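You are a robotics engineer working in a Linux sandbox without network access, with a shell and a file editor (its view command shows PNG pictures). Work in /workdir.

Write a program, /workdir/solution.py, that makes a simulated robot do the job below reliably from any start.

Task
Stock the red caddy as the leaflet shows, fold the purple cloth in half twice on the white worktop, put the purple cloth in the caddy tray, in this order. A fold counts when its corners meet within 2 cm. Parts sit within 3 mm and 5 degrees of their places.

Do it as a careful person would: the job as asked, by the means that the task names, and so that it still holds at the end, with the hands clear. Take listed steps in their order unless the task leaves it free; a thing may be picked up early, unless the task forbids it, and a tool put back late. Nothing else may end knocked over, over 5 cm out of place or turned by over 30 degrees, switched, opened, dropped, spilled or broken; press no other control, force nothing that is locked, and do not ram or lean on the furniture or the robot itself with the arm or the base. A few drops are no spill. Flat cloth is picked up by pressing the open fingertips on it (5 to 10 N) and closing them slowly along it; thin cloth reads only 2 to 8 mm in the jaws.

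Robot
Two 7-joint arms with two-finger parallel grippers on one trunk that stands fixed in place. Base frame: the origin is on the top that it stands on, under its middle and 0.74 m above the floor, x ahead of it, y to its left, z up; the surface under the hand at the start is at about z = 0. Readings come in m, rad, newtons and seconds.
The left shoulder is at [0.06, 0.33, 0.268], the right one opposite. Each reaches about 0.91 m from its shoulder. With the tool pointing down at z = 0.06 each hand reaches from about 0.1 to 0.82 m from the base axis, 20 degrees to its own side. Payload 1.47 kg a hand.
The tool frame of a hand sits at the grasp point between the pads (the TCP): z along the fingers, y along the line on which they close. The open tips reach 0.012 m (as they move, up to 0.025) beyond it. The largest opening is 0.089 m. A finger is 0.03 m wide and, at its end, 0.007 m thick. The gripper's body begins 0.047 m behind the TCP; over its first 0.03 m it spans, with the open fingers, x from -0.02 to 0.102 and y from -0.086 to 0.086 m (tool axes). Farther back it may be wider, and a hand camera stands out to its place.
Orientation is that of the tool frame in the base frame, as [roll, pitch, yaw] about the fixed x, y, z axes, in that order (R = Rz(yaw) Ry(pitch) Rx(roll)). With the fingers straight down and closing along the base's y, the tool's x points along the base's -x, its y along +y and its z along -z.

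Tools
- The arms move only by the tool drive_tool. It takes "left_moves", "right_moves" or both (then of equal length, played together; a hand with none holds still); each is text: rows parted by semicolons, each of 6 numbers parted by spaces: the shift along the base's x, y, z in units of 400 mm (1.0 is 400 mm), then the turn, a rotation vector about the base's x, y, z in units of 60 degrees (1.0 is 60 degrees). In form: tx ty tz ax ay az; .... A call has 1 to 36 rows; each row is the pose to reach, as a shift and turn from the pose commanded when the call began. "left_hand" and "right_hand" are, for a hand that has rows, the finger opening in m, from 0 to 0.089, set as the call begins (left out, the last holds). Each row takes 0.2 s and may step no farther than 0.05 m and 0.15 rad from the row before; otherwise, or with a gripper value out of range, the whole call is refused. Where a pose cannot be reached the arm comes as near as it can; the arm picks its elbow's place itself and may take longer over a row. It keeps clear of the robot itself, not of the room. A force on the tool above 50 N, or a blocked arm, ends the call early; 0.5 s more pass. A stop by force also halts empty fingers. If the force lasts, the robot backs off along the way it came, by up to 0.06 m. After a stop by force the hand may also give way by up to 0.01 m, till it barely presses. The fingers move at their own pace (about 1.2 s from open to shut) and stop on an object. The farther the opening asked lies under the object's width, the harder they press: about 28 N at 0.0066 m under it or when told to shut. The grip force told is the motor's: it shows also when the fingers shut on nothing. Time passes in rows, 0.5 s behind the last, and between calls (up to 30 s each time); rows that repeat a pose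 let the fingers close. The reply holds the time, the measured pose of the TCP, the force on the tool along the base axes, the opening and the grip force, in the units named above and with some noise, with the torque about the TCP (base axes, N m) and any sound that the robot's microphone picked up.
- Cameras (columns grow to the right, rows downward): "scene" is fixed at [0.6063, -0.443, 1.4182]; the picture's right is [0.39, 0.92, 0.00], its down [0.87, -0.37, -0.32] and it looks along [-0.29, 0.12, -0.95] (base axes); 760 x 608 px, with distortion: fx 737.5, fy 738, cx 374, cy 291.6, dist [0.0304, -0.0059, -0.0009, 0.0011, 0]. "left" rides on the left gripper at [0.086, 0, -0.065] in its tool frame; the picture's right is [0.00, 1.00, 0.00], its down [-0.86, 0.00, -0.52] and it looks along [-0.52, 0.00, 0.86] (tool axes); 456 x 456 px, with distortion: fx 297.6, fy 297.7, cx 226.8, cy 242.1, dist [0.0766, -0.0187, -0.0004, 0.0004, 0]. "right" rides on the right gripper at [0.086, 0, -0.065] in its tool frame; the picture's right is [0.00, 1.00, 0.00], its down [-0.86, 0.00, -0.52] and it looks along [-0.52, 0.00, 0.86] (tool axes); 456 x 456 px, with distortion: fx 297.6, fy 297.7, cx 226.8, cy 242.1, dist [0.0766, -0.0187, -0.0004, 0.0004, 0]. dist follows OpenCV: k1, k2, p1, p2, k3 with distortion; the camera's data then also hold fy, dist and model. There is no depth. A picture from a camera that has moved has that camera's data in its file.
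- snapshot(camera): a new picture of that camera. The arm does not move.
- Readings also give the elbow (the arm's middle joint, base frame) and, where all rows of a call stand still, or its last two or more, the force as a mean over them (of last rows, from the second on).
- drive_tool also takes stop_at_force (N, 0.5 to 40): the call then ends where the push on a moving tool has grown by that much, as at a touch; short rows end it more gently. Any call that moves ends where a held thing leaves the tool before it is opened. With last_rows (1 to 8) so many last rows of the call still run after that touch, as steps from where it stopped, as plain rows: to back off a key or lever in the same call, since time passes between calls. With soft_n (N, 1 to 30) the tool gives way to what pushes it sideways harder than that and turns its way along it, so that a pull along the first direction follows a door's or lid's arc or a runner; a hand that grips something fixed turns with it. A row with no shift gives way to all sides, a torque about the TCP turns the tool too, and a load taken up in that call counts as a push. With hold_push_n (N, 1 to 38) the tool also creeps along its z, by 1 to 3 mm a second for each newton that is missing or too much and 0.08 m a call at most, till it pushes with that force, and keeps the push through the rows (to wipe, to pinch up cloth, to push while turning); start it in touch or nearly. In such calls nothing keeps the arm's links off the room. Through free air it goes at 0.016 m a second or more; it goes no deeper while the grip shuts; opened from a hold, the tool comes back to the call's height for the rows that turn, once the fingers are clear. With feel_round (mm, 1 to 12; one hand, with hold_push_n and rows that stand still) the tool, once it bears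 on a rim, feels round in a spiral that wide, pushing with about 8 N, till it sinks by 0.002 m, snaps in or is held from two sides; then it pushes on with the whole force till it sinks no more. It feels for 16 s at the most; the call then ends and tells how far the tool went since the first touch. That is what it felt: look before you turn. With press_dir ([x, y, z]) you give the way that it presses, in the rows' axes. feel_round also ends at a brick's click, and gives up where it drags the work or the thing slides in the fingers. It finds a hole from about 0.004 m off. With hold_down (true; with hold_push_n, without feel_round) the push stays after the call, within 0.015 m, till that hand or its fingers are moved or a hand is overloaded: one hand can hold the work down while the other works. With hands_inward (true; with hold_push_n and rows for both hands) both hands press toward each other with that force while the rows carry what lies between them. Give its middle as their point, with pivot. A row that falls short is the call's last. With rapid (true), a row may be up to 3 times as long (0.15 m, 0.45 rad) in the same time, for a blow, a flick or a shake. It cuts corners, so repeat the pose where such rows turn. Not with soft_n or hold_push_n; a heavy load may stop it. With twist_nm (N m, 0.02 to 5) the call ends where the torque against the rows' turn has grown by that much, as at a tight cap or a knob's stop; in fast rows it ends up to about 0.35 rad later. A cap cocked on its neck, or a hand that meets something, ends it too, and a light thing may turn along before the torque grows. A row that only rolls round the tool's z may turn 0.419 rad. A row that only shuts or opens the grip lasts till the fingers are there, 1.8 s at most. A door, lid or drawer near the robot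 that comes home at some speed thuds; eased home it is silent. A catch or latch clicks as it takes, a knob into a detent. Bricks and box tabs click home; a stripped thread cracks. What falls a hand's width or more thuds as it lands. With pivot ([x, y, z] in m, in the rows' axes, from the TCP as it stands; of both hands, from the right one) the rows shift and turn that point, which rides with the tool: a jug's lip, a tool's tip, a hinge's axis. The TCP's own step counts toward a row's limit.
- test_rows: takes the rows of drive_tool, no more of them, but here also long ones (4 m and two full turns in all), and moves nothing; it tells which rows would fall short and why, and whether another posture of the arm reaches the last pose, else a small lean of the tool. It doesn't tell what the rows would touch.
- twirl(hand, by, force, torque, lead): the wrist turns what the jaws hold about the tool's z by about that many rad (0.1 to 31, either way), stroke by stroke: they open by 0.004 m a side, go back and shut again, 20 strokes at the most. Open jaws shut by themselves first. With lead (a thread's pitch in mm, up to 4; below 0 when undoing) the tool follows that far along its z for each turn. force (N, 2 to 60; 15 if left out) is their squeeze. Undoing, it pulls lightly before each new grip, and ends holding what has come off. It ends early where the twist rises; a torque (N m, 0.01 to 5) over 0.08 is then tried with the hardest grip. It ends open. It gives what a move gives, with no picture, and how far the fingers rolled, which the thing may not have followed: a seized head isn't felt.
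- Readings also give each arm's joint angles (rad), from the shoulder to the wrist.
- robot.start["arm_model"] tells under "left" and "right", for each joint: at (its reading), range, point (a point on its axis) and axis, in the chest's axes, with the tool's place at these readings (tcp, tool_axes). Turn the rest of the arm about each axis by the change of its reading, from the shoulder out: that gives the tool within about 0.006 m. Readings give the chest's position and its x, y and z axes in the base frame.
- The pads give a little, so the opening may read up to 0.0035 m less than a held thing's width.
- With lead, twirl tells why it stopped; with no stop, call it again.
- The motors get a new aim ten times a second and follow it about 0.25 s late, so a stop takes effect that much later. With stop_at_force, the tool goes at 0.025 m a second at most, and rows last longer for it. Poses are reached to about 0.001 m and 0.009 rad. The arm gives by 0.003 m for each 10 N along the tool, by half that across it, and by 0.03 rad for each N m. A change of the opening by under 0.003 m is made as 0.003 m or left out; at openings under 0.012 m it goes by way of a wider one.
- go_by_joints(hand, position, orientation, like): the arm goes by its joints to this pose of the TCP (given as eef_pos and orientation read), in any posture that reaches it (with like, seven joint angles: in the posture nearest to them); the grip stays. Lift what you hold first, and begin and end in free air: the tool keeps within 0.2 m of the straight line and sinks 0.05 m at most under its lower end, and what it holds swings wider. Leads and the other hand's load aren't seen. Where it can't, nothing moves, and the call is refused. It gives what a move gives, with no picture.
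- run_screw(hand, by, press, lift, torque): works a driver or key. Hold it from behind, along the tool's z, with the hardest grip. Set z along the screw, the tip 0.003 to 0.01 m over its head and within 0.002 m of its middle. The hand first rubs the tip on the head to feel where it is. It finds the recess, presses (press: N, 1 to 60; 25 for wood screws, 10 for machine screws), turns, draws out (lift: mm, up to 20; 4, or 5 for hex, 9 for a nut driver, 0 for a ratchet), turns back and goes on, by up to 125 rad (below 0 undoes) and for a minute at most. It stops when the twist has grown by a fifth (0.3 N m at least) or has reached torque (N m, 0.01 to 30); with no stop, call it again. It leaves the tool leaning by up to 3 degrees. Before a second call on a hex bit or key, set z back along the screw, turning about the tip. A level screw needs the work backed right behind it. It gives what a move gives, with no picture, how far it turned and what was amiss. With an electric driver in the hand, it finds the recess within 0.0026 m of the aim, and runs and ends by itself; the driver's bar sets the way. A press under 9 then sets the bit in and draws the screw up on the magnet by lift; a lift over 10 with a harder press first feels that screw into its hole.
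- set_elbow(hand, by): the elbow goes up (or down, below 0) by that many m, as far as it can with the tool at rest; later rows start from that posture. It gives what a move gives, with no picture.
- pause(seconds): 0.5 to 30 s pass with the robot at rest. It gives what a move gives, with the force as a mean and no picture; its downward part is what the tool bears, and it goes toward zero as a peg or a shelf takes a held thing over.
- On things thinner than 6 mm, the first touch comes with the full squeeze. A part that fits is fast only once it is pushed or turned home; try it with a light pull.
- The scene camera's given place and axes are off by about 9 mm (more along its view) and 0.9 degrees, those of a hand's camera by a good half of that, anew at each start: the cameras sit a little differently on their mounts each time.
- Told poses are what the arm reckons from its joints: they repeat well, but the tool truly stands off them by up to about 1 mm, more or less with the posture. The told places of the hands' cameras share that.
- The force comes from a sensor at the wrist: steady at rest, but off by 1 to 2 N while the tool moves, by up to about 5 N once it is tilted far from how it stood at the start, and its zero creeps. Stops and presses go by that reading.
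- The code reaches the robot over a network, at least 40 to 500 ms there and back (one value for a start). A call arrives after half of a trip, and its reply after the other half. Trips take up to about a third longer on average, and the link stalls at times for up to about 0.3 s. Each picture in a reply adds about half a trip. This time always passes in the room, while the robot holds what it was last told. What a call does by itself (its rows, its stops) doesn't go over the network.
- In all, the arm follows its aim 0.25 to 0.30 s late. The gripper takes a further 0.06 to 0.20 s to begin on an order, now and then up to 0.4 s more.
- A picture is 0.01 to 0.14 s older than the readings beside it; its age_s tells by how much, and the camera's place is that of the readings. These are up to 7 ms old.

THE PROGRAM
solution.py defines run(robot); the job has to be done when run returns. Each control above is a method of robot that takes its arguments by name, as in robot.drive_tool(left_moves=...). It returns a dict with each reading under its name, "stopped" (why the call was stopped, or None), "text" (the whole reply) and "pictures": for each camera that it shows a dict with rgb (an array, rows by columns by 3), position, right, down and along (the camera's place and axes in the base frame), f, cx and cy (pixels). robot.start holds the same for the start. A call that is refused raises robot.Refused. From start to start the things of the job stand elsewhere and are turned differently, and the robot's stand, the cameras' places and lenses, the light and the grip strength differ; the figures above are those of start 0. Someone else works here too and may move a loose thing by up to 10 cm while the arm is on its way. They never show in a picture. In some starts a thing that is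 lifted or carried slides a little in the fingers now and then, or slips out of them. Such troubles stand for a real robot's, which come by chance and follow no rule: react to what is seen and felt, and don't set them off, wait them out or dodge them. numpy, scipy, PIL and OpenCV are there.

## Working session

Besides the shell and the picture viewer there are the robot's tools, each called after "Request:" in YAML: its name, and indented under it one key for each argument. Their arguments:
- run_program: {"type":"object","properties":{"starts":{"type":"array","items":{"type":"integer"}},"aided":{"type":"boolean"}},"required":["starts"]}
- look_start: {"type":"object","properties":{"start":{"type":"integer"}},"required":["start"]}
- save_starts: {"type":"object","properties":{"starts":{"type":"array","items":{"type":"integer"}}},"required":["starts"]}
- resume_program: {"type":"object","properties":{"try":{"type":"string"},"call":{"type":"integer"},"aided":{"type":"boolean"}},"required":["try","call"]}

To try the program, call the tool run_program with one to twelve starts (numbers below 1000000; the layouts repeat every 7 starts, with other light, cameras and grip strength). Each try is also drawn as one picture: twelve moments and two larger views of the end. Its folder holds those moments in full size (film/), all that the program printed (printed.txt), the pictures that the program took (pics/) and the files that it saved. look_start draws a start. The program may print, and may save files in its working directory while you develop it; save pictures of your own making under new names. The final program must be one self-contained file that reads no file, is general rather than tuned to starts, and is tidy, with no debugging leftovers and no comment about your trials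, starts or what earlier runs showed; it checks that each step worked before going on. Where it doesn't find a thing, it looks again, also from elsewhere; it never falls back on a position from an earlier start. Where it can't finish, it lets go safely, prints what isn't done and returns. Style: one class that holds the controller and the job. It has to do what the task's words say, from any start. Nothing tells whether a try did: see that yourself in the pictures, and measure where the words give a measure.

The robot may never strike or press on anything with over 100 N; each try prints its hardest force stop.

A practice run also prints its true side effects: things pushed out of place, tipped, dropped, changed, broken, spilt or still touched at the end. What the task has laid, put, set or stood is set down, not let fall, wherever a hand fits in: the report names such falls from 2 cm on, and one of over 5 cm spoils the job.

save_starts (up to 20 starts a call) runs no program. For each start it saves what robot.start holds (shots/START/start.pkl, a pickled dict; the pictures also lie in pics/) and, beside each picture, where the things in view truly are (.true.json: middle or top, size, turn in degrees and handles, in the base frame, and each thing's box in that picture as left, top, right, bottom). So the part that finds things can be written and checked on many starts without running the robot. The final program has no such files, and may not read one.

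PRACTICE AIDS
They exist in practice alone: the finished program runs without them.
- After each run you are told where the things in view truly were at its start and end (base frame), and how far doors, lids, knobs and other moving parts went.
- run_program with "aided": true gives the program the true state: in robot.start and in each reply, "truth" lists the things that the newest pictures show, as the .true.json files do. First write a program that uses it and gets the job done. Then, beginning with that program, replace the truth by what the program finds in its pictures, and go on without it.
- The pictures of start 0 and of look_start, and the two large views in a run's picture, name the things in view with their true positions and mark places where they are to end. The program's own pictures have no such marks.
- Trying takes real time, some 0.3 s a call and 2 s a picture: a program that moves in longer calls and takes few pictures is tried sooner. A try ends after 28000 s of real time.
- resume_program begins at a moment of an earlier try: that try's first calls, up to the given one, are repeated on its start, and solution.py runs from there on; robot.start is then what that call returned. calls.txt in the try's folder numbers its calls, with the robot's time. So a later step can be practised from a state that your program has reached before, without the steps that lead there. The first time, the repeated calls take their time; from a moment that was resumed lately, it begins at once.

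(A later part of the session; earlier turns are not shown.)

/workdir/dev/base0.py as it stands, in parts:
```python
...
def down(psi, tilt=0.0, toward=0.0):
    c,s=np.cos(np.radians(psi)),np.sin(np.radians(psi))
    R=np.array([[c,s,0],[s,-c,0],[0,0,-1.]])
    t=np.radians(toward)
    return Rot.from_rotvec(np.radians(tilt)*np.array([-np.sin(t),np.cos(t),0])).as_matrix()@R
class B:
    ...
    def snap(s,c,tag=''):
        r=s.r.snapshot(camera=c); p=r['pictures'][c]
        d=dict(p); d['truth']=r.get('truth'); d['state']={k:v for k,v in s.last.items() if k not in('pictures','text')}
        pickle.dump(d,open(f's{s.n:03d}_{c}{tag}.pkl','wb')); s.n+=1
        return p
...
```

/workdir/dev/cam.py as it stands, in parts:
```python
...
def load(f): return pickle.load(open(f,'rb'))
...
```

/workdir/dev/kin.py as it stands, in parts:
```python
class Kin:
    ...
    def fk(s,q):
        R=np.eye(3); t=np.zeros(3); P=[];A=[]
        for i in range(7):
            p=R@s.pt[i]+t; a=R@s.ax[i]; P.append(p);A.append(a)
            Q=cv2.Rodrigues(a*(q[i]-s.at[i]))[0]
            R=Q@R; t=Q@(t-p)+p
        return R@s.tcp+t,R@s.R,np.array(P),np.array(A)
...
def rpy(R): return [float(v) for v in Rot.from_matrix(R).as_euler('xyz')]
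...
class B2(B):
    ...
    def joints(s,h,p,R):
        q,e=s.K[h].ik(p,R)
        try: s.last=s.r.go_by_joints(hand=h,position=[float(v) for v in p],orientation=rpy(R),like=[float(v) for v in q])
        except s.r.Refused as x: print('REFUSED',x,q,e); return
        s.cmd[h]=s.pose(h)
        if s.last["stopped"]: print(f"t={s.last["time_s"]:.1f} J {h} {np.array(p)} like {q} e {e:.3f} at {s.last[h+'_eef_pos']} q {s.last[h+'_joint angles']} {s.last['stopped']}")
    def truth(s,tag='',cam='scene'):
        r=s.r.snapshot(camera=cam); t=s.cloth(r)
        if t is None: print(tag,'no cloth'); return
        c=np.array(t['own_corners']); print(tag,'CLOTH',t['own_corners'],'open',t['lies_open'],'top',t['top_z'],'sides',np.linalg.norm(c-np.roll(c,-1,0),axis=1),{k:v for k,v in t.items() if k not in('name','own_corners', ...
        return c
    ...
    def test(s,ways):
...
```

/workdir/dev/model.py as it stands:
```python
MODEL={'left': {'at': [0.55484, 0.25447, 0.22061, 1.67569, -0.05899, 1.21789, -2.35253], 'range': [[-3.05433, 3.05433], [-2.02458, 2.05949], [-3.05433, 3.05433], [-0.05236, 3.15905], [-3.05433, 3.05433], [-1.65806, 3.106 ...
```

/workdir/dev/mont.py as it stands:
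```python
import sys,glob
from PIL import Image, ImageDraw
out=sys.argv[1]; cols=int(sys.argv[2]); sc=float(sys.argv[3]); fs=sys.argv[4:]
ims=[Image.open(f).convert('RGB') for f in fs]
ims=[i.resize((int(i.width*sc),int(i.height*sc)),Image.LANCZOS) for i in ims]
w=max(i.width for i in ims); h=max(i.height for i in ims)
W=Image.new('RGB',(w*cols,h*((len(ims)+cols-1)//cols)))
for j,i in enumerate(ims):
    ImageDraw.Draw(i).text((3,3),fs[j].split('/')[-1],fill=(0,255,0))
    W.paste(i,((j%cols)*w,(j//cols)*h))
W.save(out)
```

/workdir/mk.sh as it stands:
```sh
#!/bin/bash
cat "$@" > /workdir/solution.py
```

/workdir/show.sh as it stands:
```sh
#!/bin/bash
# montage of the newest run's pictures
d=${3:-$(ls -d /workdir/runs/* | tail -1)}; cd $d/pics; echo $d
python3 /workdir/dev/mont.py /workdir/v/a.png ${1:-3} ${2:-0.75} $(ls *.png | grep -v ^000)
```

View /workdir/start0/pics/000_scene.png

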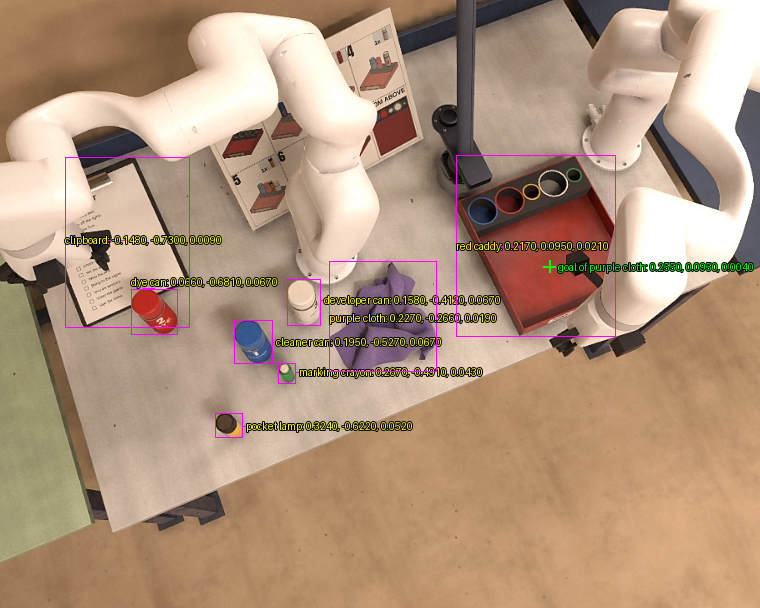

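```bash
cd /workdir; cat > dev/e7.py <<'EOF'
def run(robot):
    b=B2(robot)
    b.joints('right',[0.25,-0.6,0.33],down(-55))
    KL=b.K['left']
    for q in ([-1.57,0.25,0,1.5,0,1.4,0],[-2.0,0.0,0,1.7,0,1.4,0],[-1.57,0.7,0,1.2,0,1.2,0],[-0.8,0.7,0,1.2,0,1.2,0],[0,0.7,0,1.2,0,1.2,0],[1.57,-0.9,0,0.6,0,0.8,0],[0.0,-0.3,0,1.0,0,1.2,0]):
        p,R,P,A=KL.fk(np.array(q))
        b.joints('right',[0.35,-0.3,0.3],down(0))
        try: b.last=robot.go_by_joints(hand='left',position=[float(v) for v in p],orientation=rpy(R),like=q)
        except robot.Refused as x: print('REF',q,p,str(x)[:100]); continue
        print('park',p,b.last['left_joint angles'],b.last['left_elbow'],b.last['stopped'])
        b.joints('right',[0.22,0.1,0.25],down(50))
        for t,tw in ((0,0),(10,-45),(10,-90)):
            print('  crayon',t,tw,[(psi,b.test({'right':[([0.107,0.2045,0.15],down(psi,t,tw)),([0.107,0.2045,0.08],down(psi,t,tw))]})) for psi in (0,45,70,90)])
        print('  white',[(psi,b.test({'right':[([0.107,0.1565,0.18],down(psi)),([0.107,0.1565,0.11],down(psi))]})) for psi in (0,45,70,90)])
        print('  lamp',[(psi,b.test({'right':[([0.107,0.107,0.18],down(psi)),([0.107,0.107,0.10],down(psi))]})) for psi in (0,45,70,90)])
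        b.joints('right',[0.22,0.1,0.25],down(-50))
        print('  crayon',[(psi,b.test({'right':[([0.107,0.2045,0.15],down(psi)),([0.107,0.2045,0.08],down(psi))]})) for psi in (-30,-60,-75,-90)])
        b.snap('scene')
EOF
./mk.sh dev/base0.py dev/model.py dev/kin.py dev/e7.py
```

```text
(no output)
```

Request:
run_program:
  starts: [0]
  aided: true

```text
start 0: the program ran to its end; ended at 152 s after 204 calls; force stops 0; side effects: none; picture: runs/009_start0/film.png
truly, at the start (base frame, m): cleaner can middle [0.195, -0.527, 0.067], turned 83.0 degrees; dye can middle [0.066, -0.681, 0.067], turned 103.0 degrees; developer can middle [0.158, -0.412, 0.067], turned 142.0 degrees; pocket lamp middle [0.324, -0.622, 0.052], turned 75.0 degrees; marking crayon middle [0.267, -0.491, 0.043], turned 96.0 degrees; purple cloth middle [0.227, -0.266, 0.019], its own corners [[0.198, -0.319, 0.001], [0.143, -0.22, 0.001], [0.334, -0.243, 0.001], [0.223, -0.389, 0.002]], 28% lying open; caddy tray top [0.255, 0.095, 0.004], turned 90.0 degrees; clipboard middle [-0.148, -0.73, 0.009], turned 94.0 degrees; red caddy middle [0.217, 0.095, 0.021], turned 90.0 degrees
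truly, at the end (base frame, m): cleaner can middle [0.195, -0.527, 0.067], turned 83.0 degrees; dye can middle [0.066, -0.681, 0.067], turned 103.0 degrees; developer can middle [0.158, -0.412, 0.067], turned 142.0 degrees; pocket lamp middle [0.324, -0.622, 0.052], turned 75.0 degrees; marking crayon middle [0.267, -0.491, 0.043], turned 96.0 degrees; purple cloth middle [0.227, -0.266, 0.019], its own corners [[0.198, -0.319, 0.001], [0.143, -0.22, 0.001], [0.334, -0.243, 0.001], [0.223, -0.389, 0.002]], 28% lying open; white worktop top [0.044, -0.24, 0.0], turned 90.0 degrees; caddy tray top [0.255, 0.095, 0.004], turned 90.0 degrees; red caddy middle [0.217, 0.095, 0.021], turned 90.0 degrees
'A0.049'), (90, 'A0.064')]
  crayon 10 -45 [(0, 'ok'), (45, 'ok'), (70, 'A0.034'), (90, 'A0.051')]
  crayon 10 -90 [(0, 'A0.045'), (45, 'ok'), (70, 'A0.034'), (90, 'A0.043')]
  white [(0, 'ok'), (45, 'ok'), (70, 'ok'), (90, 'ok')]
  lamp [(0, 'ok'), (45, 'ok'), (70, 'ok'), (90, 'ok')]
  crayon [(-30, 'ok'), (-60, 'ok'), (-75, 'ok'), (-90, 'ok')]
park [0.5229 0.8065 0.1775] [-0.787, 0.705, -0.017, 1.19, 0.009, 1.21, -0.003] [0.2219, 0.4931, 0.4572] None
  crayon 0 0 [(0, 'A0.112'), (45, 'A0.089'), (70, 'A0.07'), (90, 'A0.09')]
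  crayon 10 -45 [(0, 'A0.106'), (45, 'A0.081'), (70, 'A0.058'), (90, 'A0.084')]
  crayon 10 -90 [(0, 'A0.105'), (45, 'A0.056'), (70, 'A0.066'), (90, 'A0.089')]
  white [(0, 'A0.06'), (45, 'ok'), (70, 'A0.041'), (90, 'A0.059')]
  lamp [(0, 'ok'), (45, 'ok'), (70, 'ok'), (90, 'A0.02')]
  crayon [(-30, 'A0.064'), (-60, 'A0.074'), (-75, 'A0.073'), (-90, 'A0.072')]
park [0.7243 0.33   0.1775] [0.002, 0.703, 0.002, 1.194, -0.005, 1.206, 0.007] [0.2901, 0.3289, 0.4579] None
  crayon 0 0 [(0, 'A0.119'), (45, 'A0.118'), (70, 'A0.105'), (90, 'A0.084')]
  crayon 10 -45 [(0, 'A0.113'), (45, 'A0.114'), (70, 'A0.098'), (90, 'A0.077')]
  crayon 10 -90 [(0, 'A0.114'), (45, 'A0.114'), (70, 'A0.094'), (90, 'A0.088')]
  white [(0, 'A0.078'), (45, 'A0.068'), (70, 'A0.036'), (90, 'A0.062')]
  lamp [(0, 'ok'), (45, 'ok'), (70, 'ok'), (90, 'A0.028')]
  crayon [(-30, 'A0.09'), (-60, 'A0.092'), (-75, 'A0.092'), (-90, 'A0.09')]
park [0.0597 0.6504 1.0487] [1.541, -0.908, -0.045, 0.613, 0.082, 0.796, -0.024] [0.0571, 0.5279, 0.4901] None
  crayon 0 0 [(0, 'A0.009'), (45, 'A0.006'), (70, 'ok'), (90, 'A0.032')]
  crayon 10 -45 [(0, 'ok'), (45, 'ok'), (70, 'ok'), (90, 'A0.021')]
  crayon 10 -90 [(0, 'A0.051'), (45, 'ok'), (70, 'ok'), (90, 'A0.029')]
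  white [(0, 'ok'), (45, 'ok'), (70, 'ok'), (90, 'A0.004')]
  lamp [(0, 'ok'), (45, 'ok'), (70, 'ok'), (90, 'ok')]
  crayon [(-30, 'ok'), (-60, 'ok'), (-75, 'ok'), (-90, 'ok')]
park [0.4432 0.33   0.8675] [0.012, -0.302, -0.009, 1.005, 0.0, 1.196, -0.005] [0.023, 0.3311, 0.5629] None
  crayon 0 0 [(0, 'A0.056'), (45, 'A0.091'), (70, 'A0.09'), (90, 'A0.071')]
  crayon 10 -45 [(0, 'A0.035'), (45, 'A0.083'), (70, 'A0.08'), (90, 'A0.043')]
  crayon 10 -90 [(0, 'A0.047'), (45, 'A0.085'), (70, 'A0.083'), (90, 'A0.043')]
  white [(0, 'A0.03'), (45, 'A0.051'), (70, 'A0.004'), (90, 'A0.018')]
  lamp [(0, 'ok'), (45, 'ok'), (70, 'ok'), (90, 'A0.005')]
  crayon [(-30, 'A0.056'), (-60, 'A0.059'), (-75, 'A0.056'), (-90, 'A0.047')]
```

```bash
cd /workdir; head -19 runs/009_start0/printed.txt
```

```text
park [0.0605 0.8781 0.3068] [-1.532, 0.253, -0.045, 1.496, 0.012, 1.407, -0.005] [0.0621, 0.4542, 0.539] None
  crayon 0 0 [(0, 'A0.008'), (45, 'A0.007'), (70, 'A0.052'), (90, 'A0.067')]
  crayon 10 -45 [(0, 'ok'), (45, 'A0.042'), (70, 'A0.039'), (90, 'A0.055')]
  crayon 10 -90 [(0, 'A0.047'), (45, 'ok'), (70, 'A0.039'), (90, 'A0.051')]
  white [(0, 'ok'), (45, 'ok'), (70, 'ok'), (90, 'ok')]
  lamp [(0, 'ok'), (45, 'ok'), (70, 'ok'), (90, 'ok')]
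  crayon [(-30, 'ok'), (-60, 'ok'), (-75, 'ok'), (-90, 'ok')]
park [-0.1431  0.774   0.3504] [-1.712, -0.002, -0.29, 1.698, 0.0, 1.401, -0.002] [0.0381, 0.3768, 0.5611] None
  crayon 0 0 [(0, 'A0.01'), (45, 'A0.006'), (70, 'A0.033'), (90, 'A0.048')]
  crayon 10 -45 [(0, 'ok'), (45, 'ok'), (70, 'A0.017'), (90, 'A0.035')]
  crayon 10 -90 [(0, 'A0.054'), (45, 'ok'), (70, 'A0.014'), (90, 'A0.038')]
  white [(0, 'ok'), (45, 'ok'), (70, 'ok'), (90, 'ok')]
  lamp [(0, 'ok'), (45, 'ok'), (70, 'ok'), (90, 'ok')]
  crayon [(-30, 'ok'), (-60, 'ok'), (-75, 'ok'), (-90, 'ok')]
park [0.0606 0.9942 0.1775] [-1.576, 0.705, 0.01, 1.192, -0.012, 1.208, 0.009] [0.06, 0.5601, 0.4567] None
  crayon 0 0 [(0, 'A0.008'), (45, 'A0.006'), (70, 'A0.049'), (90, 'A0.064')]
  crayon 10 -45 [(0, 'ok'), (45, 'ok'), (70, 'A0.034'), (90, 'A0.051')]
  crayon 10 -90 [(0, 'A0.045'), (45, 'ok'), (70, 'A0.034'), (90, 'A0.043')]
  white [(0, 'ok'), (45, 'ok'), (70, 'ok'), (90, 'ok')]
```

View /workdir/runs/009_start0/film.png

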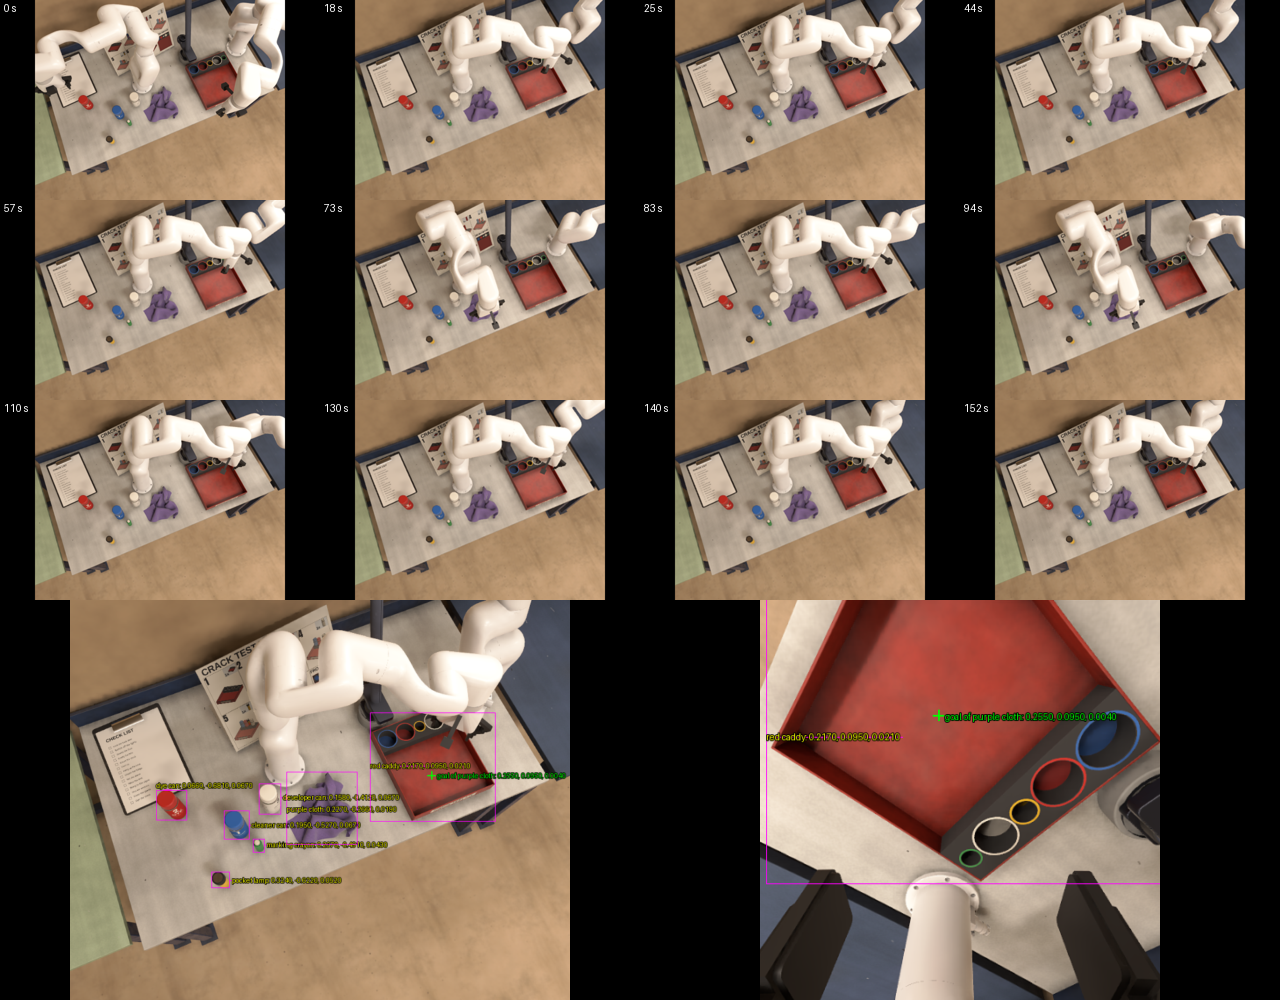

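```bash
cd /workdir; ls runs/003_start5/pics runs/004_start5/pics runs/005_start3/pics | grep -v json | tr '\n' ' '; ./show.sh 5 0.7 runs/005_start3; python3 - <<'EOF'
import pickle
d=pickle.load(open('/workdir/shots/3/start.pkl','rb'))
print(d.keys())
import json
print(json.dumps(json.load(open('/workdir/shots/3/pics/000_scene.true.json')))[:1500])
EOF
```

```text
runs/003_start5/pics: 000_left.png 000_right.png 000_scene.png 002_right.png 006_right.png 010_left.png 013_left.png 015_left.png 019_right.png 021_scene.png 022_right.png  runs/004_start5/pics: 000_left.png 000_right.png 000_scene.png 005_right.png 007_right.png 009_left.png 012_left.png 013_right.png 015_left.png 018_left.png 021_left.png 022_right.png 027_right.png 031_right.png 035_right.png 038_right.png 042_right.png 043_scene.png  runs/005_start3/pics: 000_left.png 000_right.png 000_scene.png 004_right.png 007_right.png 012_right.png 016_right.png 021_right.png 025_right.png 030_right.png 034_right.png 039_right.png 043_right.png 048_right.png 052_right.png 057_right.png 061_right.png 066_right.png 070_right.png 075_right.png 079_right.png 084_right.png 088_right.png 092_right.png 096_right.png runs/005_start3
dict_keys(['stopped', 'text', 'time_s', 'left_eef_pos', 'left_orientation', 'left_ft_force', 'left_ft_torque', 'left_width', 'left_gripper_force', 'left_joint angles', 'left_elbow', 'right_eef_pos', 'right_orientation', 'right_ft_force', 'right_ft_torque', 'right_width', 'right_gripper_force', 'right_joint angles', 'right_elbow', 'chest position', 'chest axes', 'pictures', 'arm_model'])
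{"time_s": 0.0, "things": [{"name": "cleaner can", "centre": [0.204, -0.557, 0.067], "size": [0.052, 0.052, 0.134], "yaw": 148.0, "tilt": 0, "foot_top_z": [0.0, 0.134], "box": [326, 189, 357, 272]}, {"name": "dye can", "centre": [0.107, -0.674, 0.067], "size": [0.052, 0.052, 0.134], "yaw": 88.0, "tilt": 0, "foot_top_z": [0.0, 0.134], "box": [357, 173, 386, 248]}, {"name": "developer can", "centre": [0.173, -0.39, 0.067], "size": [0.052, 0.052, 0.134], "yaw": 120.0, "tilt": 0, "foot_top_z": [0.0, 0.134], "box": [376, 208, 411, 302]}, {"name": "pocket lamp", "centre": [0.205, -0.682, 0.052], "size": [0.034, 0.034, 0.104], "yaw": 96.0, "tilt": 0, "foot_top_z": [0.0, 0.104], "box": [312, 193, 327, 251]}, {"name": "marking crayon", "centre": [0.367, -0.449, 0.043], "size": [0.024, 0.024, 0.086], "yaw": 64.0, "tilt": 0, "foot_top_z": [0.0, 0.086], "box": [252, 244, 270, 301]}, {"name": "purple cloth", "centre": [0.227, -0.266, 0.019], "corners": [[0.313, -0.36, 0.019], [0.315, -0.201, 0.019], [0.13, -0.217, 0.018], [0.223, -0.389, 0.002]], "top_z": 0.061, "own_corners": [[0.198, -0.319, 0.001], [0.143, -0.22, 0.001], [0.334, -0.243, 0.001], [0.223, -0.389, 0.002]], "lies_open": 0.28, "box": [310, 287, 469, 353]}, {"name": "white worktop", "top": [0.044, -0.24, 0.0], "size": [1.29, 0.726], "yaw": 90.0}, {"name": "caddy tray", "top": [0.255, 0.095, 0.004], "size": [0.26, 0.218], "yaw": 90.0}, {"name": "clipboard", "centre": [-0.148, -0.73, 0.009], "size": [0.228, 0.32, 0.018], "yaw":
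```

View /workdir/v/a.png

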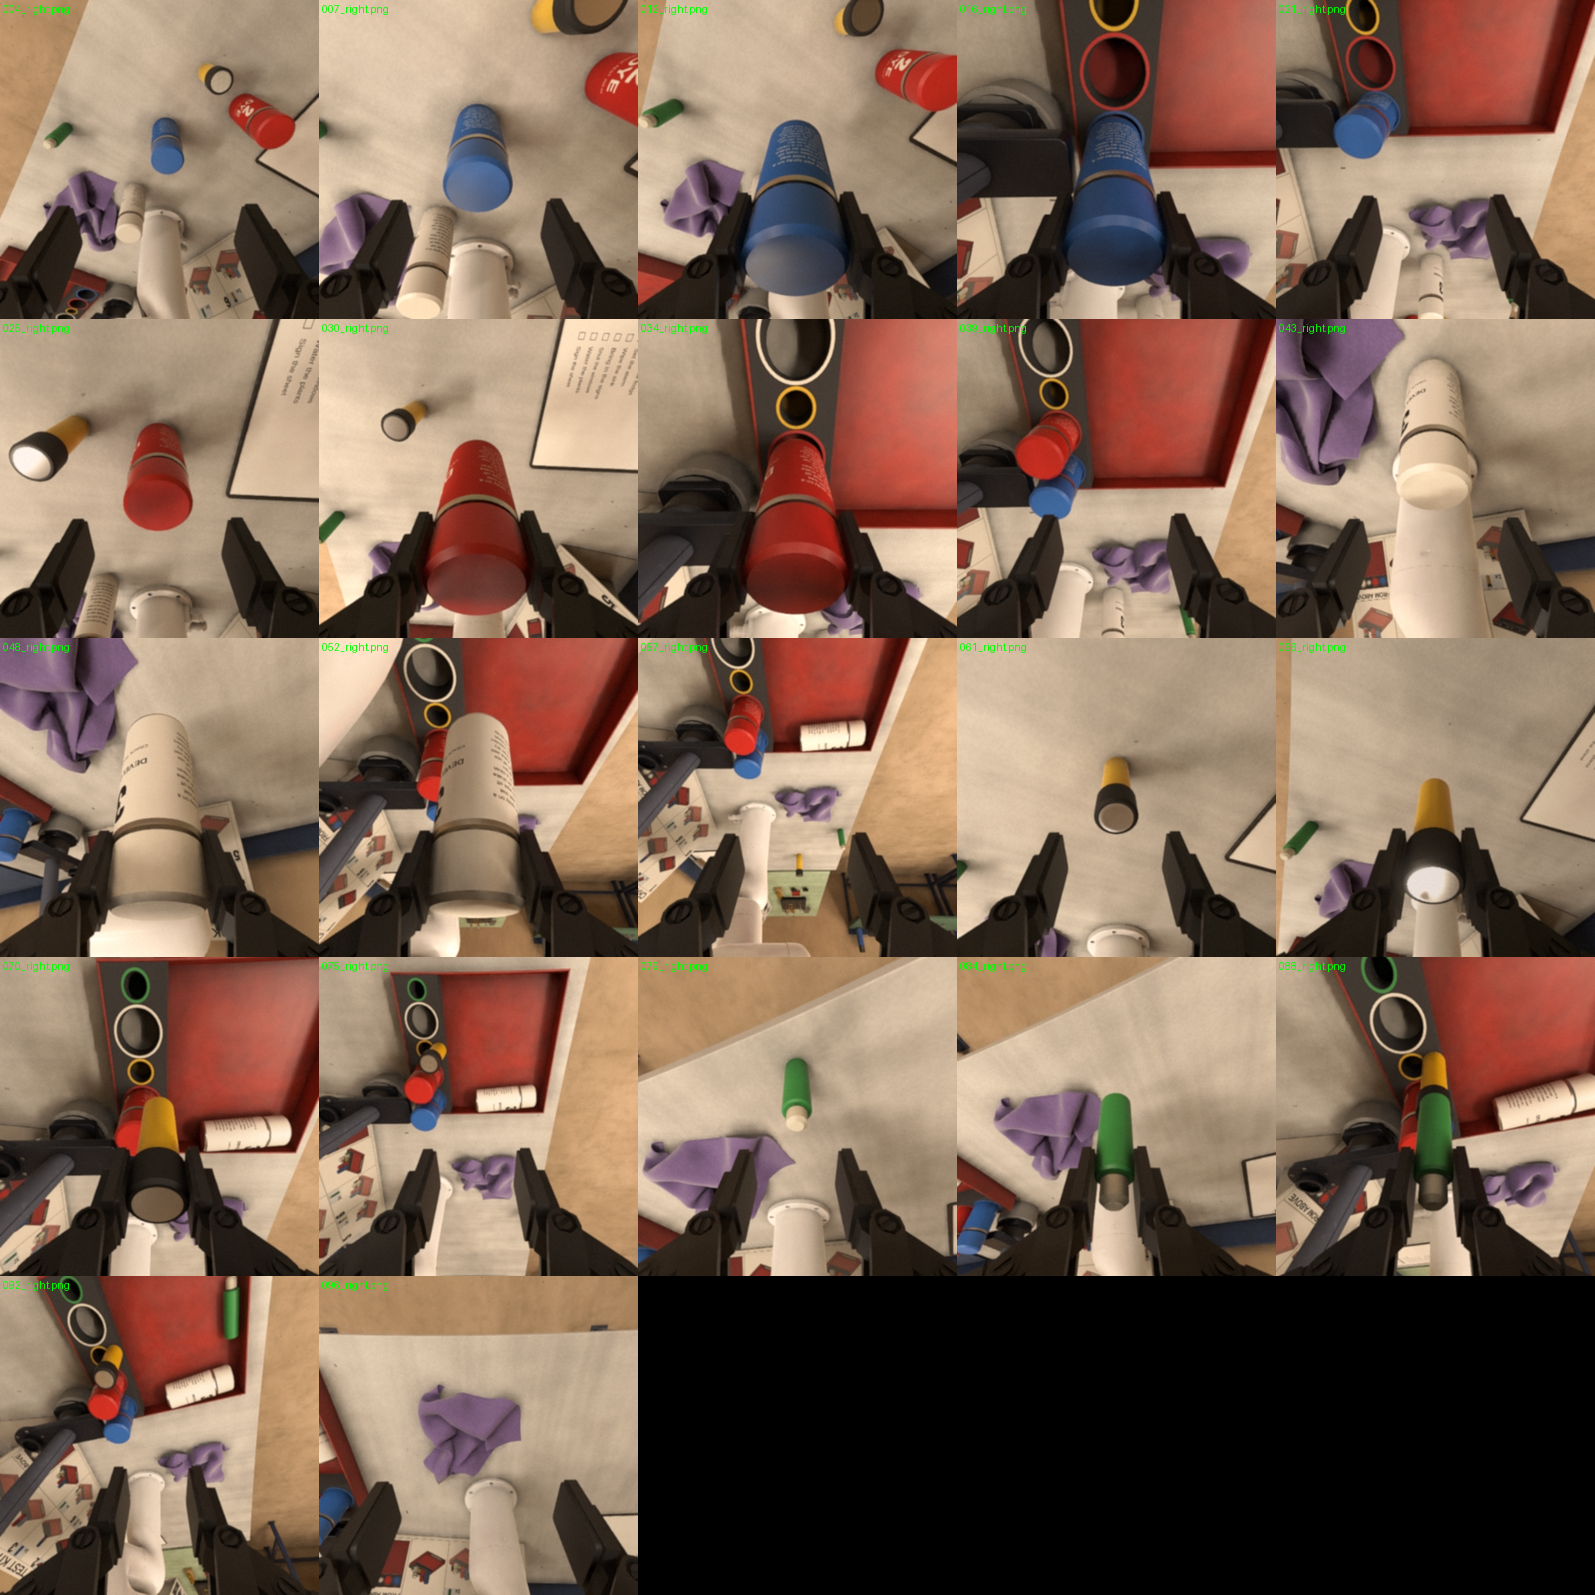

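```bash
mkdir -p /workdir/src; cd /workdir; cat > src/00_head.py <<'EOF'
"""Stocks the caddy, folds the cloth in half twice and lays it in the caddy's tray."""
from types import SimpleNamespace

import cv2
import numpy as np
from scipy import ndimage
from scipy.optimize import least_squares
from scipy.spatial.transform import Rotation

HANDS = ("left", "right")
UP = np.array([0.0, 0.0, 1.0])

# The kit in the leaflet's order. A part is a stack of (radius, from, to, colour) about its axis;
# `seat` is its socket's place along the caddy's row and `ring` the radius of that socket's rim.
PARTS = [
    SimpleNamespace(name="cleaner can", seat=-0.0985, ring=0.029, grip=0.052, depth=0.028, stack=[
        (0.026, 0.0, 0.094, "blue"), (0.025, 0.100, 0.130, "blue"), (0.022, 0.134, 0.134, "blue")]),
    SimpleNamespace(name="dye can", seat=-0.0375, ring=0.029, grip=0.052, depth=0.028, stack=[
        (0.026, 0.0, 0.094, "red"), (0.025, 0.100, 0.130, "red"), (0.022, 0.134, 0.134, "red")]),
    SimpleNamespace(name="developer can", seat=0.0615, ring=0.029, grip=0.052, depth=0.028, stack=[
        (0.026, 0.0, 0.094, "white"), (0.025, 0.100, 0.130, "white"), (0.022, 0.134, 0.134, "white")]),
    SimpleNamespace(name="lamp", seat=0.012, ring=0.017, grip=0.034, depth=0.009, stack=[
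        (0.014, 0.0, 0.074, "yellow"), (0.017, 0.074, 0.104, "black")]),
    SimpleNamespace(name="crayon", seat=0.1095, ring=0.015, grip=0.024, depth=0.005, stack=[
        (0.012, 0.0, 0.070, "green"), (0.008, 0.070, 0.086, "white")]),
]
RIM_Z = 0.0415          # the sockets' rims, above the worktop
FLOOR_Z = 0.004         # the floor of the sockets and of the tray
TRAY = (0.039, 0.257, -0.130, 0.130)    # the tray in the caddy's own axes, from the middle of the row
JAWS_OPEN = 0.089
CAMERA_AT = np.array([0.086, 0.0, -0.065])                                       # in the tool frame
CAMERA_AXES = np.array([[0, 1, 0], [-0.8556, 0, -0.5177], [-0.5177, 0, 0.8556]])  # right, down, along


class Trouble(Exception):
    """A step did not work out."""


# ---------------------------------------------------------------- geometry

def unit(v):
    v = np.asarray(v, float)
    return v / np.maximum(np.linalg.norm(v, axis=-1, keepdims=True), 1e-12)


def heading(degrees):
    return np.array([np.cos(np.radians(degrees)), np.sin(np.radians(degrees)), 0.0])


def bearing(v):
    return float(np.degrees(np.arctan2(v[1], v[0])))


def wrap(degrees):
    return (degrees + 180.0) % 360.0 - 180.0


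def at_height(p, z):
    return np.array([p[0], p[1], z], float)


def turn(vector):
    return Rotation.from_rotvec(vector).as_matrix()


def turn_between(axes, target):
    return Rotation.from_matrix(target @ axes.T).as_rotvec()


def tool(yaw, lean=0.0, toward=None):
    """Fingers down with the camera's side toward `yaw`, the wrist leaning toward `toward` (degrees)."""
    upright = np.column_stack([heading(yaw), heading(yaw - 90.0), -UP])
    return turn(np.radians(lean) * heading((yaw if toward is None else toward) + 90.0)) @ upright


def aimed(eye, target, side):
    """The tool pose that has its camera at `eye`, looking at `target`, the picture's top toward `side`."""
    along = unit(np.asarray(target, float) - eye)
    right = unit(np.cross(along, heading(side)))
    axes = Rotation.from_matrix(np.column_stack([right, np.cross(along, right), along]) @ CAMERA_AXES).as_matrix()
    return eye - axes @ CAMERA_AT, axes


def tip_reach(opening):
    """How far the fingertips stand beyond the grasp point."""
    return 0.025 - 0.013 * (opening / JAWS_OPEN) ** 2.3


def hand_boxes(opening):
    """The hand as boxes (low corner, high corner) in the tool frame; the first six are the fingers."""
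    half, tip = opening / 2, tip_reach(opening)
    finger = [((-0.016, half, tip - 0.02), (0.016, half + 0.009, tip)),
              ((-0.016, half, tip - 0.044), (0.016, half + 0.014, tip - 0.02)),
              ((-0.018, half, -0.06), (0.018, half + 0.04, tip - 0.044))]
    other = [((a[0], -b[1], a[2]), (b[0], -a[1], b[2])) for a, b in finger]
    body = [((-0.025, -0.052, -0.17), (0.036, 0.052, -0.047)),
            ((-0.06, -0.03, -0.12), (-0.025, 0.03, -0.085)),
            ((0.036, -0.02, -0.12), (0.112, 0.02, -0.062))]
    return np.array(finger + other + body)


def hand_points(opening):
    """Points spread through the hand, in the tool frame."""
    points = []
    for low, high in hand_boxes(opening):
        ticks = [np.linspace(a, b, int((b - a) / step) + 2) for a, b, step in zip(low, high, (0.006, 0.006, 0.015))]
        points.append(np.stack(np.meshgrid(*ticks), -1).reshape(-1, 3))
    return np.vstack(points)


def clearance(points, posts):
    """The least distance from the points to upright posts (x, y, radius, top)."""
    gaps = [np.maximum(np.hypot(points[:, 0] - x, points[:, 1] - y) - radius, points[:, 2] - top).min()
            for x, y, radius, top in posts]
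    return min(gaps, default=1.0)


def height_of(part):
    return part.stack[-1][2]


def posts_of(part, foot):
    return [(foot[0], foot[1], radius, foot[2] + top) for radius, _, top, _ in part.stack]


def on_caddy(caddy, across, along, z):
    """A point given in the caddy's own axes; `caddy` is (x, y, yaw) of the middle of its row."""
    return at_height(caddy, z) + np.multiply.outer(across, heading(caddy[2])) \
        + np.multiply.outer(along, heading(caddy[2] + 90.0))


EOF
cat > src/20_motion.py <<'EOF'
class Job:
    """Drives the two arms through the whole job."""

    def __init__(self, robot):
        self.robot = robot
        self.state = robot.start
        self.arms = robot.start["arm_model"]
        self.chest = np.array(robot.start["chest position"], float)
        self.aim = {hand: self.pose(hand) for hand in HANDS}
        self.mount = {hand: np.zeros(6) for hand in HANDS}
        self.caddy = None
        self.standing = {}
        self.stocked = []

    # ------------------------------------------------------------ the arms

    def pose(self, hand):
        return (np.array(self.state[hand + "_eef_pos"], float),
                Rotation.from_euler("xyz", self.state[hand + "_orientation"]).as_matrix())

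    def opening(self, hand):
        return self.state[hand + "_width"]

    def base(self, hand):
        return at_height(self.chest + self.arms[hand]["point"][0], 0.0)

    def around(self, hand, degrees, radius, z):
        return at_height(self.base(hand) + radius * heading(degrees), z)

    def chain(self, hand, angles):
        """The tool's pose and every joint's point and axis at these joint angles."""
        arm = self.arms[hand]
        axes, shift, points, lines = np.eye(3), np.zeros(3), [], []
        for point, axis, change in zip(arm["point"], unit(arm["axis"]), np.subtract(angles, arm["at"])):
            points.append(axes @ (self.chest + point) + shift)
            lines.append(axes @ axis)
            step = turn(lines[-1] * change)
            axes, shift = step @ axes, step @ (shift - points[-1]) + points[-1]
        return (axes @ (self.chest + arm["tcp"]) + shift, axes @ np.transpose(arm["tool_axes"]),
                np.array(points), np.array(lines))

    def posture(self, hand, position, axes):
        """Joint angles with the elbow up for a tool pose, and how far they miss it."""
        limits = np.array(self.arms[hand]["range"])
        sign = np.sign(self.arms[hand]["axis"][0][2])
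        way = bearing(position - 0.247 * axes[:, 2] - self.base(hand))
        roll = wrap(way - bearing(np.cross(axes[:, 1], -UP)))
        angles = np.array([np.radians(way) * sign, -0.3, 0.0, 2.0, 0.0, 1.4, np.radians(roll) * sign])
        for _ in range(60):
            now, now_axes, points, lines = self.chain(hand, angles)
            miss = np.r_[position - now, 0.3 * turn_between(now_axes, axes), -0.3 * angles[2]]
            if np.linalg.norm(miss) < 3e-4:
                break
            slope = np.vstack([np.cross(lines, now - points).T, 0.3 * lines.T, 0.3 * np.eye(7)[2]])
            step = np.linalg.solve(slope.T @ slope + 1e-4 * np.eye(7), slope.T @ miss)
            angles = np.clip(angles + step * min(1.0, 0.5 / np.abs(step).max()), limits[:, 0], limits[:, 1])
        return angles, float(np.linalg.norm(miss))

    def rows_text(self, hand, poses):
        start, start_axes = self.aim[hand]
        rows, before = [], np.zeros(3)
        for position, axes in poses:
            vector = turn_between(start_axes, axes)
            before = min(vector, vector - 2 * np.pi * unit(vector), key=lambda v: np.linalg.norm(v - before))
            rows.append(" ".join(f"{v:.5f}" for v in np.r_[(position - start) / 0.4, before / np.radians(60)]))
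        return "; ".join(rows)

    def reaches(self, hand, *poses):
        reply = self.robot.test_rows(**{hand + "_moves": self.rows_text(hand, poses)})
        return "short" not in reply["text"]

    def drive(self, ways, step=0.045, jaws=None, rest=0, **options):
        """Takes each hand through its poses, together; returns why the motion was stopped, if it was."""
        rows = {hand: [self.aim[hand]] for hand in ways}
        for goals in zip(*ways.values()):
            legs = {}
            for hand, (position, axes) in zip(ways, goals):
                start, start_axes = rows[hand][-1]
                legs[hand] = (start, position - start, start_axes, turn_between(start_axes, axes))
            count = max(1, *(int(np.ceil(max(np.linalg.norm(shift) / step, np.linalg.norm(vector) / 0.14)))
                             for _, shift, _, vector in legs.values()))
            for hand, (start, shift, start_axes, vector) in legs.items():
                rows[hand] += [(start + shift * s, turn(vector * s) @ start_axes)
                               for s in np.arange(1, count + 1) / count]
        rows = {hand: poses[1:] + poses[-1:] * rest for hand, poses in rows.items()}
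        for first in range(0, len(next(iter(rows.values()))), 36):
            call = {hand + "_moves": self.rows_text(hand, poses[first:first + 36]) for hand, poses in rows.items()}
            call.update({hand + "_hand": float(width) for hand, width in (jaws or {}).items()})
            self.state = self.robot.drive_tool(**call, **options)
            for hand, poses in rows.items():
                self.aim[hand] = poses[first:first + 36][-1]
                if self.state["stopped"] or "hold_push_n" in options:
                    self.aim[hand] = self.pose(hand)
            if self.state["stopped"]:
                break
        return self.state["stopped"]

    def move(self, hand, *poses, jaws=None, **options):
        return self.drive({hand: poses}, jaws=None if jaws is None else {hand: jaws}, **options)

    def shift(self, hand, by, **options):
        return self.move(hand, (self.aim[hand][0] + by, self.aim[hand][1]), **options)

    def set_jaws(self, hand, width):
        return self.move(hand, self.aim[hand], jaws=width)

    def arrived(self, hand, position, within=0.004):
        return np.linalg.norm(self.pose(hand)[0] - position) < within

    def swing(self, hand, position, axes):
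        """Goes by the joints, through free air, into the elbow-up posture for this pose."""
        like = self.posture(hand, position, axes)[0]
        try:
            self.state = self.robot.go_by_joints(
                hand=hand, position=position.tolist(), like=like.tolist(),
                orientation=Rotation.from_matrix(axes).as_euler("xyz").tolist())
        except self.robot.Refused:
            return False
        there = not self.state["stopped"] and self.arrived(hand, position)
        self.aim[hand] = (position, axes) if there else self.pose(hand)
        return there

    def arc(self, hand, position, axes, radius=0.26):
        """Poses that lead round the arm's own column, at least `radius` from it, without winding up the wrist."""
        ends = []
        for p, a in (self.aim[hand], (position, axes)):
            out = p - self.base(hand)
            way, yaw = bearing(out), bearing(np.cross(a[:, 1], -UP))
            lean = turn(-np.radians(way) * UP) @ turn_between(tool(yaw), a)
            ends.append(np.r_[way, np.hypot(*out[:2]), p[2], wrap(yaw - way), lean])
        sweep = abs(ends[1][0] - ends[0][0])
        count = int(max(sweep, abs(ends[1][3] - ends[0][3])) / 15) + 1
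        poses = []
        for s in np.arange(1, count) / count:
            way, out, z, roll, *lean = ends[0] + s * (ends[1] - ends[0])
            out += max(radius - out, 0.0) * min(1.0, sweep * min(s, 1 - s) / 25)
            poses.append((self.around(hand, way, out, z), turn(turn(np.radians(way) * UP) @ lean) @ tool(way + roll)))
        return poses + [(position, axes)]

    def park(self, hand):
        """Turns an arm straight out to its own side, where it is least in the other's way."""
        way = 90.0 if hand == "left" else -90.0
        return self.swing(hand, self.around(hand, way, 0.52, 0.32), tool(way))

    def look(self, hand):
        """A new picture from a hand's camera, with the camera's corrected place."""
        picture = self.robot.snapshot(camera=hand)["pictures"][hand]
        return view_of(picture, self.mount[hand], self.pose(hand), self.opening(hand))

EOF
cat > src/10_vision.py <<'EOF'
def view_of(picture, mount, pose, opening):
    return picture
EOF
cat > dev/dbg.py <<'EOF'

import pickle, time
np.set_printoptions(precision=4, suppress=True, linewidth=170)
class Spy:
    """wraps the robot: saves every picture with the state, logs stops"""
    def __init__(s,robot,verbose=False):
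        s._r=robot; s.Refused=robot.Refused; s.start=dict(robot.start); s.start.setdefault('arm_model',MODEL); s.last=s.start; s.n=0; s.tag=''; s.truth={}; s.verbose=verbose; s.t0=time.time()
        s.note(s.start)
    def note(s,r):
        for t in r.get('truth') or []: s.truth[t['name']]=t
    def __getattr__(s,name):
        f=getattr(s._r,name)
        def call(**kw):
            try: r=f(**kw)
            except s.Refused as x:
                print('  REFUSED',name,str(x)[:150]); raise
            if name=='snapshot':
                s.note(r); c=kw['camera']; d=dict(r['pictures'][c]); d['truth']=r.get('truth'); d['tag']=s.tag; d['hand']=c
                d['state']={k:v for k,v in s.last.items() if k not in('pictures','text','truth','arm_model')}
                d['extra']=s.extra() if 'extra' in s.__dict__ else None
                pickle.dump(d,open(f's{s.n:03d}_{c}.pkl','wb')); s.n+=1
            elif name!='test_rows':
                s.last=r
                far='out of reach' in r['text']
                if far or (r['stopped'] and 'stop_at_force' not in kw) or s.verbose:
                    for h in HANDS:
                        if h+'_moves' in kw or kw.get('hand')==h: print(f"  [{r['time_s']:.1f}] {s.tag} {name} {h} {np.array(r[h+'_eef_pos'])} w {r[h+'_width']} F {r[h+'_ft_force']} q {np.round(r[h+'_joint angles'],2)} {'SHORT' if far else ''} {r['stopped'] or ''}")
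                for l in r['text'].split('\n'):
                    if any(k in l.lower() for k in('sound','thud','heard','microphone')): print(f"  [{r['time_s']:.1f}] SOUND",l[:200])
            return r
        return call
EOF
cat > dev/e8.py <<'EOF'
def run(robot):
    spy=Spy(robot); j=Job(spy); H='right'
    names=['cleaner can','dye can','developer can','pocket lamp','marking crayon']
    def tr(n): t=spy.truth[n]; return np.array(t['centre']),t.get('tilt')
    # left views
    spy.tag='calL'
    for eye,tg,side in (([0.42,0.08,0.36],[0.2,0.05,0],-35),([0.30,0.10,0.22],[0.107,0.10,0.04],-10),([0.2,-0.06,0.24],[0.107,0.10,0.04],-75),([0.33,0.25,0.22],[0.107,0.10,0.04],25)):
        print('L',j.swing('left',*aimed(np.array(eye),tg,side)),np.round(spy.last['left_joint angles'],2)); j.look('left')
    print(j.park('left'))
    spy.tag='survey'
    for az in (-95,-57,-20):
        print('S',j.swing(H,j.around(H,az,0.40,0.30),tool(az))); j.look(H)
    spy.tag='calR'
    for p,R in ((np.array([0.3,0.03,0.30]),tool(20)),(np.array([0.22,0.0,0.2]),tool(-40)),(np.array([0.15,0.1,0.2]),tool(0)),(np.array([0.13,0.05,0.2]),tool(90))):
        print('R',j.swing(H,p,R)); j.look(H)
    caddy=np.array([0.107,0.095,0.])
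    placed=[]
    for k,part in enumerate(PARTS):
        n=names[k]; Hh=height_of(part)
        w=min(JAWS_OPEN,part.grip+0.024)
        for attempt in range(3):
            c=at_height(tr(n)[0],0)
            posts=sum([posts_of(PARTS[i],at_height(tr(names[i])[0],0)) for i in range(k+1,5)],[])
            out=c-j.base(H); az=bearing(out); r=np.linalg.norm(out)
            lean=0 if r>0.21 else 8 if r>0.17 else 14
            best=None; pts=hand_points(w)
            for roll in ([0,15,-15] if lean else range(-105,106,15)):
                R=tool(az+roll,lean); p=at_height(c,Hh-part.depth-0.008)-R[:,2]*0.008
                sc=min(clearance(pts@R.T+p,posts),0.02)-abs(roll)*5e-5
                if best is None or sc>best[0]: best=(sc,roll,p,R)
            sc,roll,p,R=best
            hover=p+UP*(0.134-p[2]+0.05)
            if r<0.24: hover+=unit(out)*0.02
            print(n,c,'r %.3f lean %d roll %d clear %.3f'%(r,lean,roll,sc))
            spy.tag='hover %d'%k
            j.move(H,(at_height(j.aim[H][0],max(j.aim[H][0][2],0.21)),j.aim[H][1]),*j.arc(H,at_height(hover,0.21),R),(hover,R),jaws=w)
            print(' q',np.round(spy.last['right_joint angles'],2))
            j.look(H)
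            if np.linalg.norm(at_height(tr(n)[0],0)-c)<0.002: break
            print('  MOVED',c,tr(n))
        j.move(H,(p+UP*0.05,R),(p,R),step=0.025,rest=1)
        spy.tag='low %d'%k; j.look(H)
        if np.linalg.norm(at_height(tr(n)[0],0)-c)>0.002: print('  MOVED LATE',c,tr(n))
        j.set_jaws(H,0.0); print(' grip',j.opening(H),spy.last['right_gripper_force'])
        def inhand(tag):
            spy.tag='%s %d'%(tag,k); j.look(H); q,Q=j.pose(H); cc,tl=tr(n); print('  ',tag,'t',spy.last['time_s'],'in hand',(cc-q)@Q*1000,'tilt',tl,'w',j.opening(H),'F',spy.last['right_ft_force'])
        inhand('gripped')
        z=p[2]+0.165
        st=j.move(H,(p+UP*0.05,R),(at_height(hover,z),R),step=0.03)
        inhand('lifted')
        if st: continue
        s=on_caddy(caddy,0,part.seat,FLOOR_Z)
        R2=tool([10,75,45,90,-90][k],lean); off=np.array([0,0,Hh-part.depth-0.008])-R2[:,2]*0.008
        st=j.move(H,*j.arc(H,at_height(s+off,z),R2))
        if st: inhand('stopped'); continue
        j.move(H,(s+off+UP*0.065,R2),step=0.03,rest=1)
        inhand('above'); print(' q',np.round(spy.last['right_joint angles'],2))
        if not j.arrived(H,s+off+UP*0.065): print('not there')
        st=j.move(H,(s+off-UP*0.003,R2),step=0.005,stop_at_force=4)
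        print('  down',(j.pose(H)[0]-s-off)*1000,str(st)[:40],spy.last['right_ft_force'])
        j.set_jaws(H,part.grip+0.012)
        j.shift(H,UP*(0.21-j.aim[H][0][2])); spy.tag='after %d'%k; j.look(H); print('  placed',(tr(n)[0]-s-UP*Hh/2)*1000,tr(n)[1])
    spy.tag='end'
    j.swing(H,np.array([0.33,-0.27,0.30]),tool(10)); j.set_jaws(H,0.089); j.look(H)
    print('real',time.time()-spy.t0)
EOF
./mk.sh src/00_head.py src/10_vision.py src/20_motion.py dev/model.py dev/dbg.py dev/e8.py; python3 -c "import solution"
```

```text
(no output)
```

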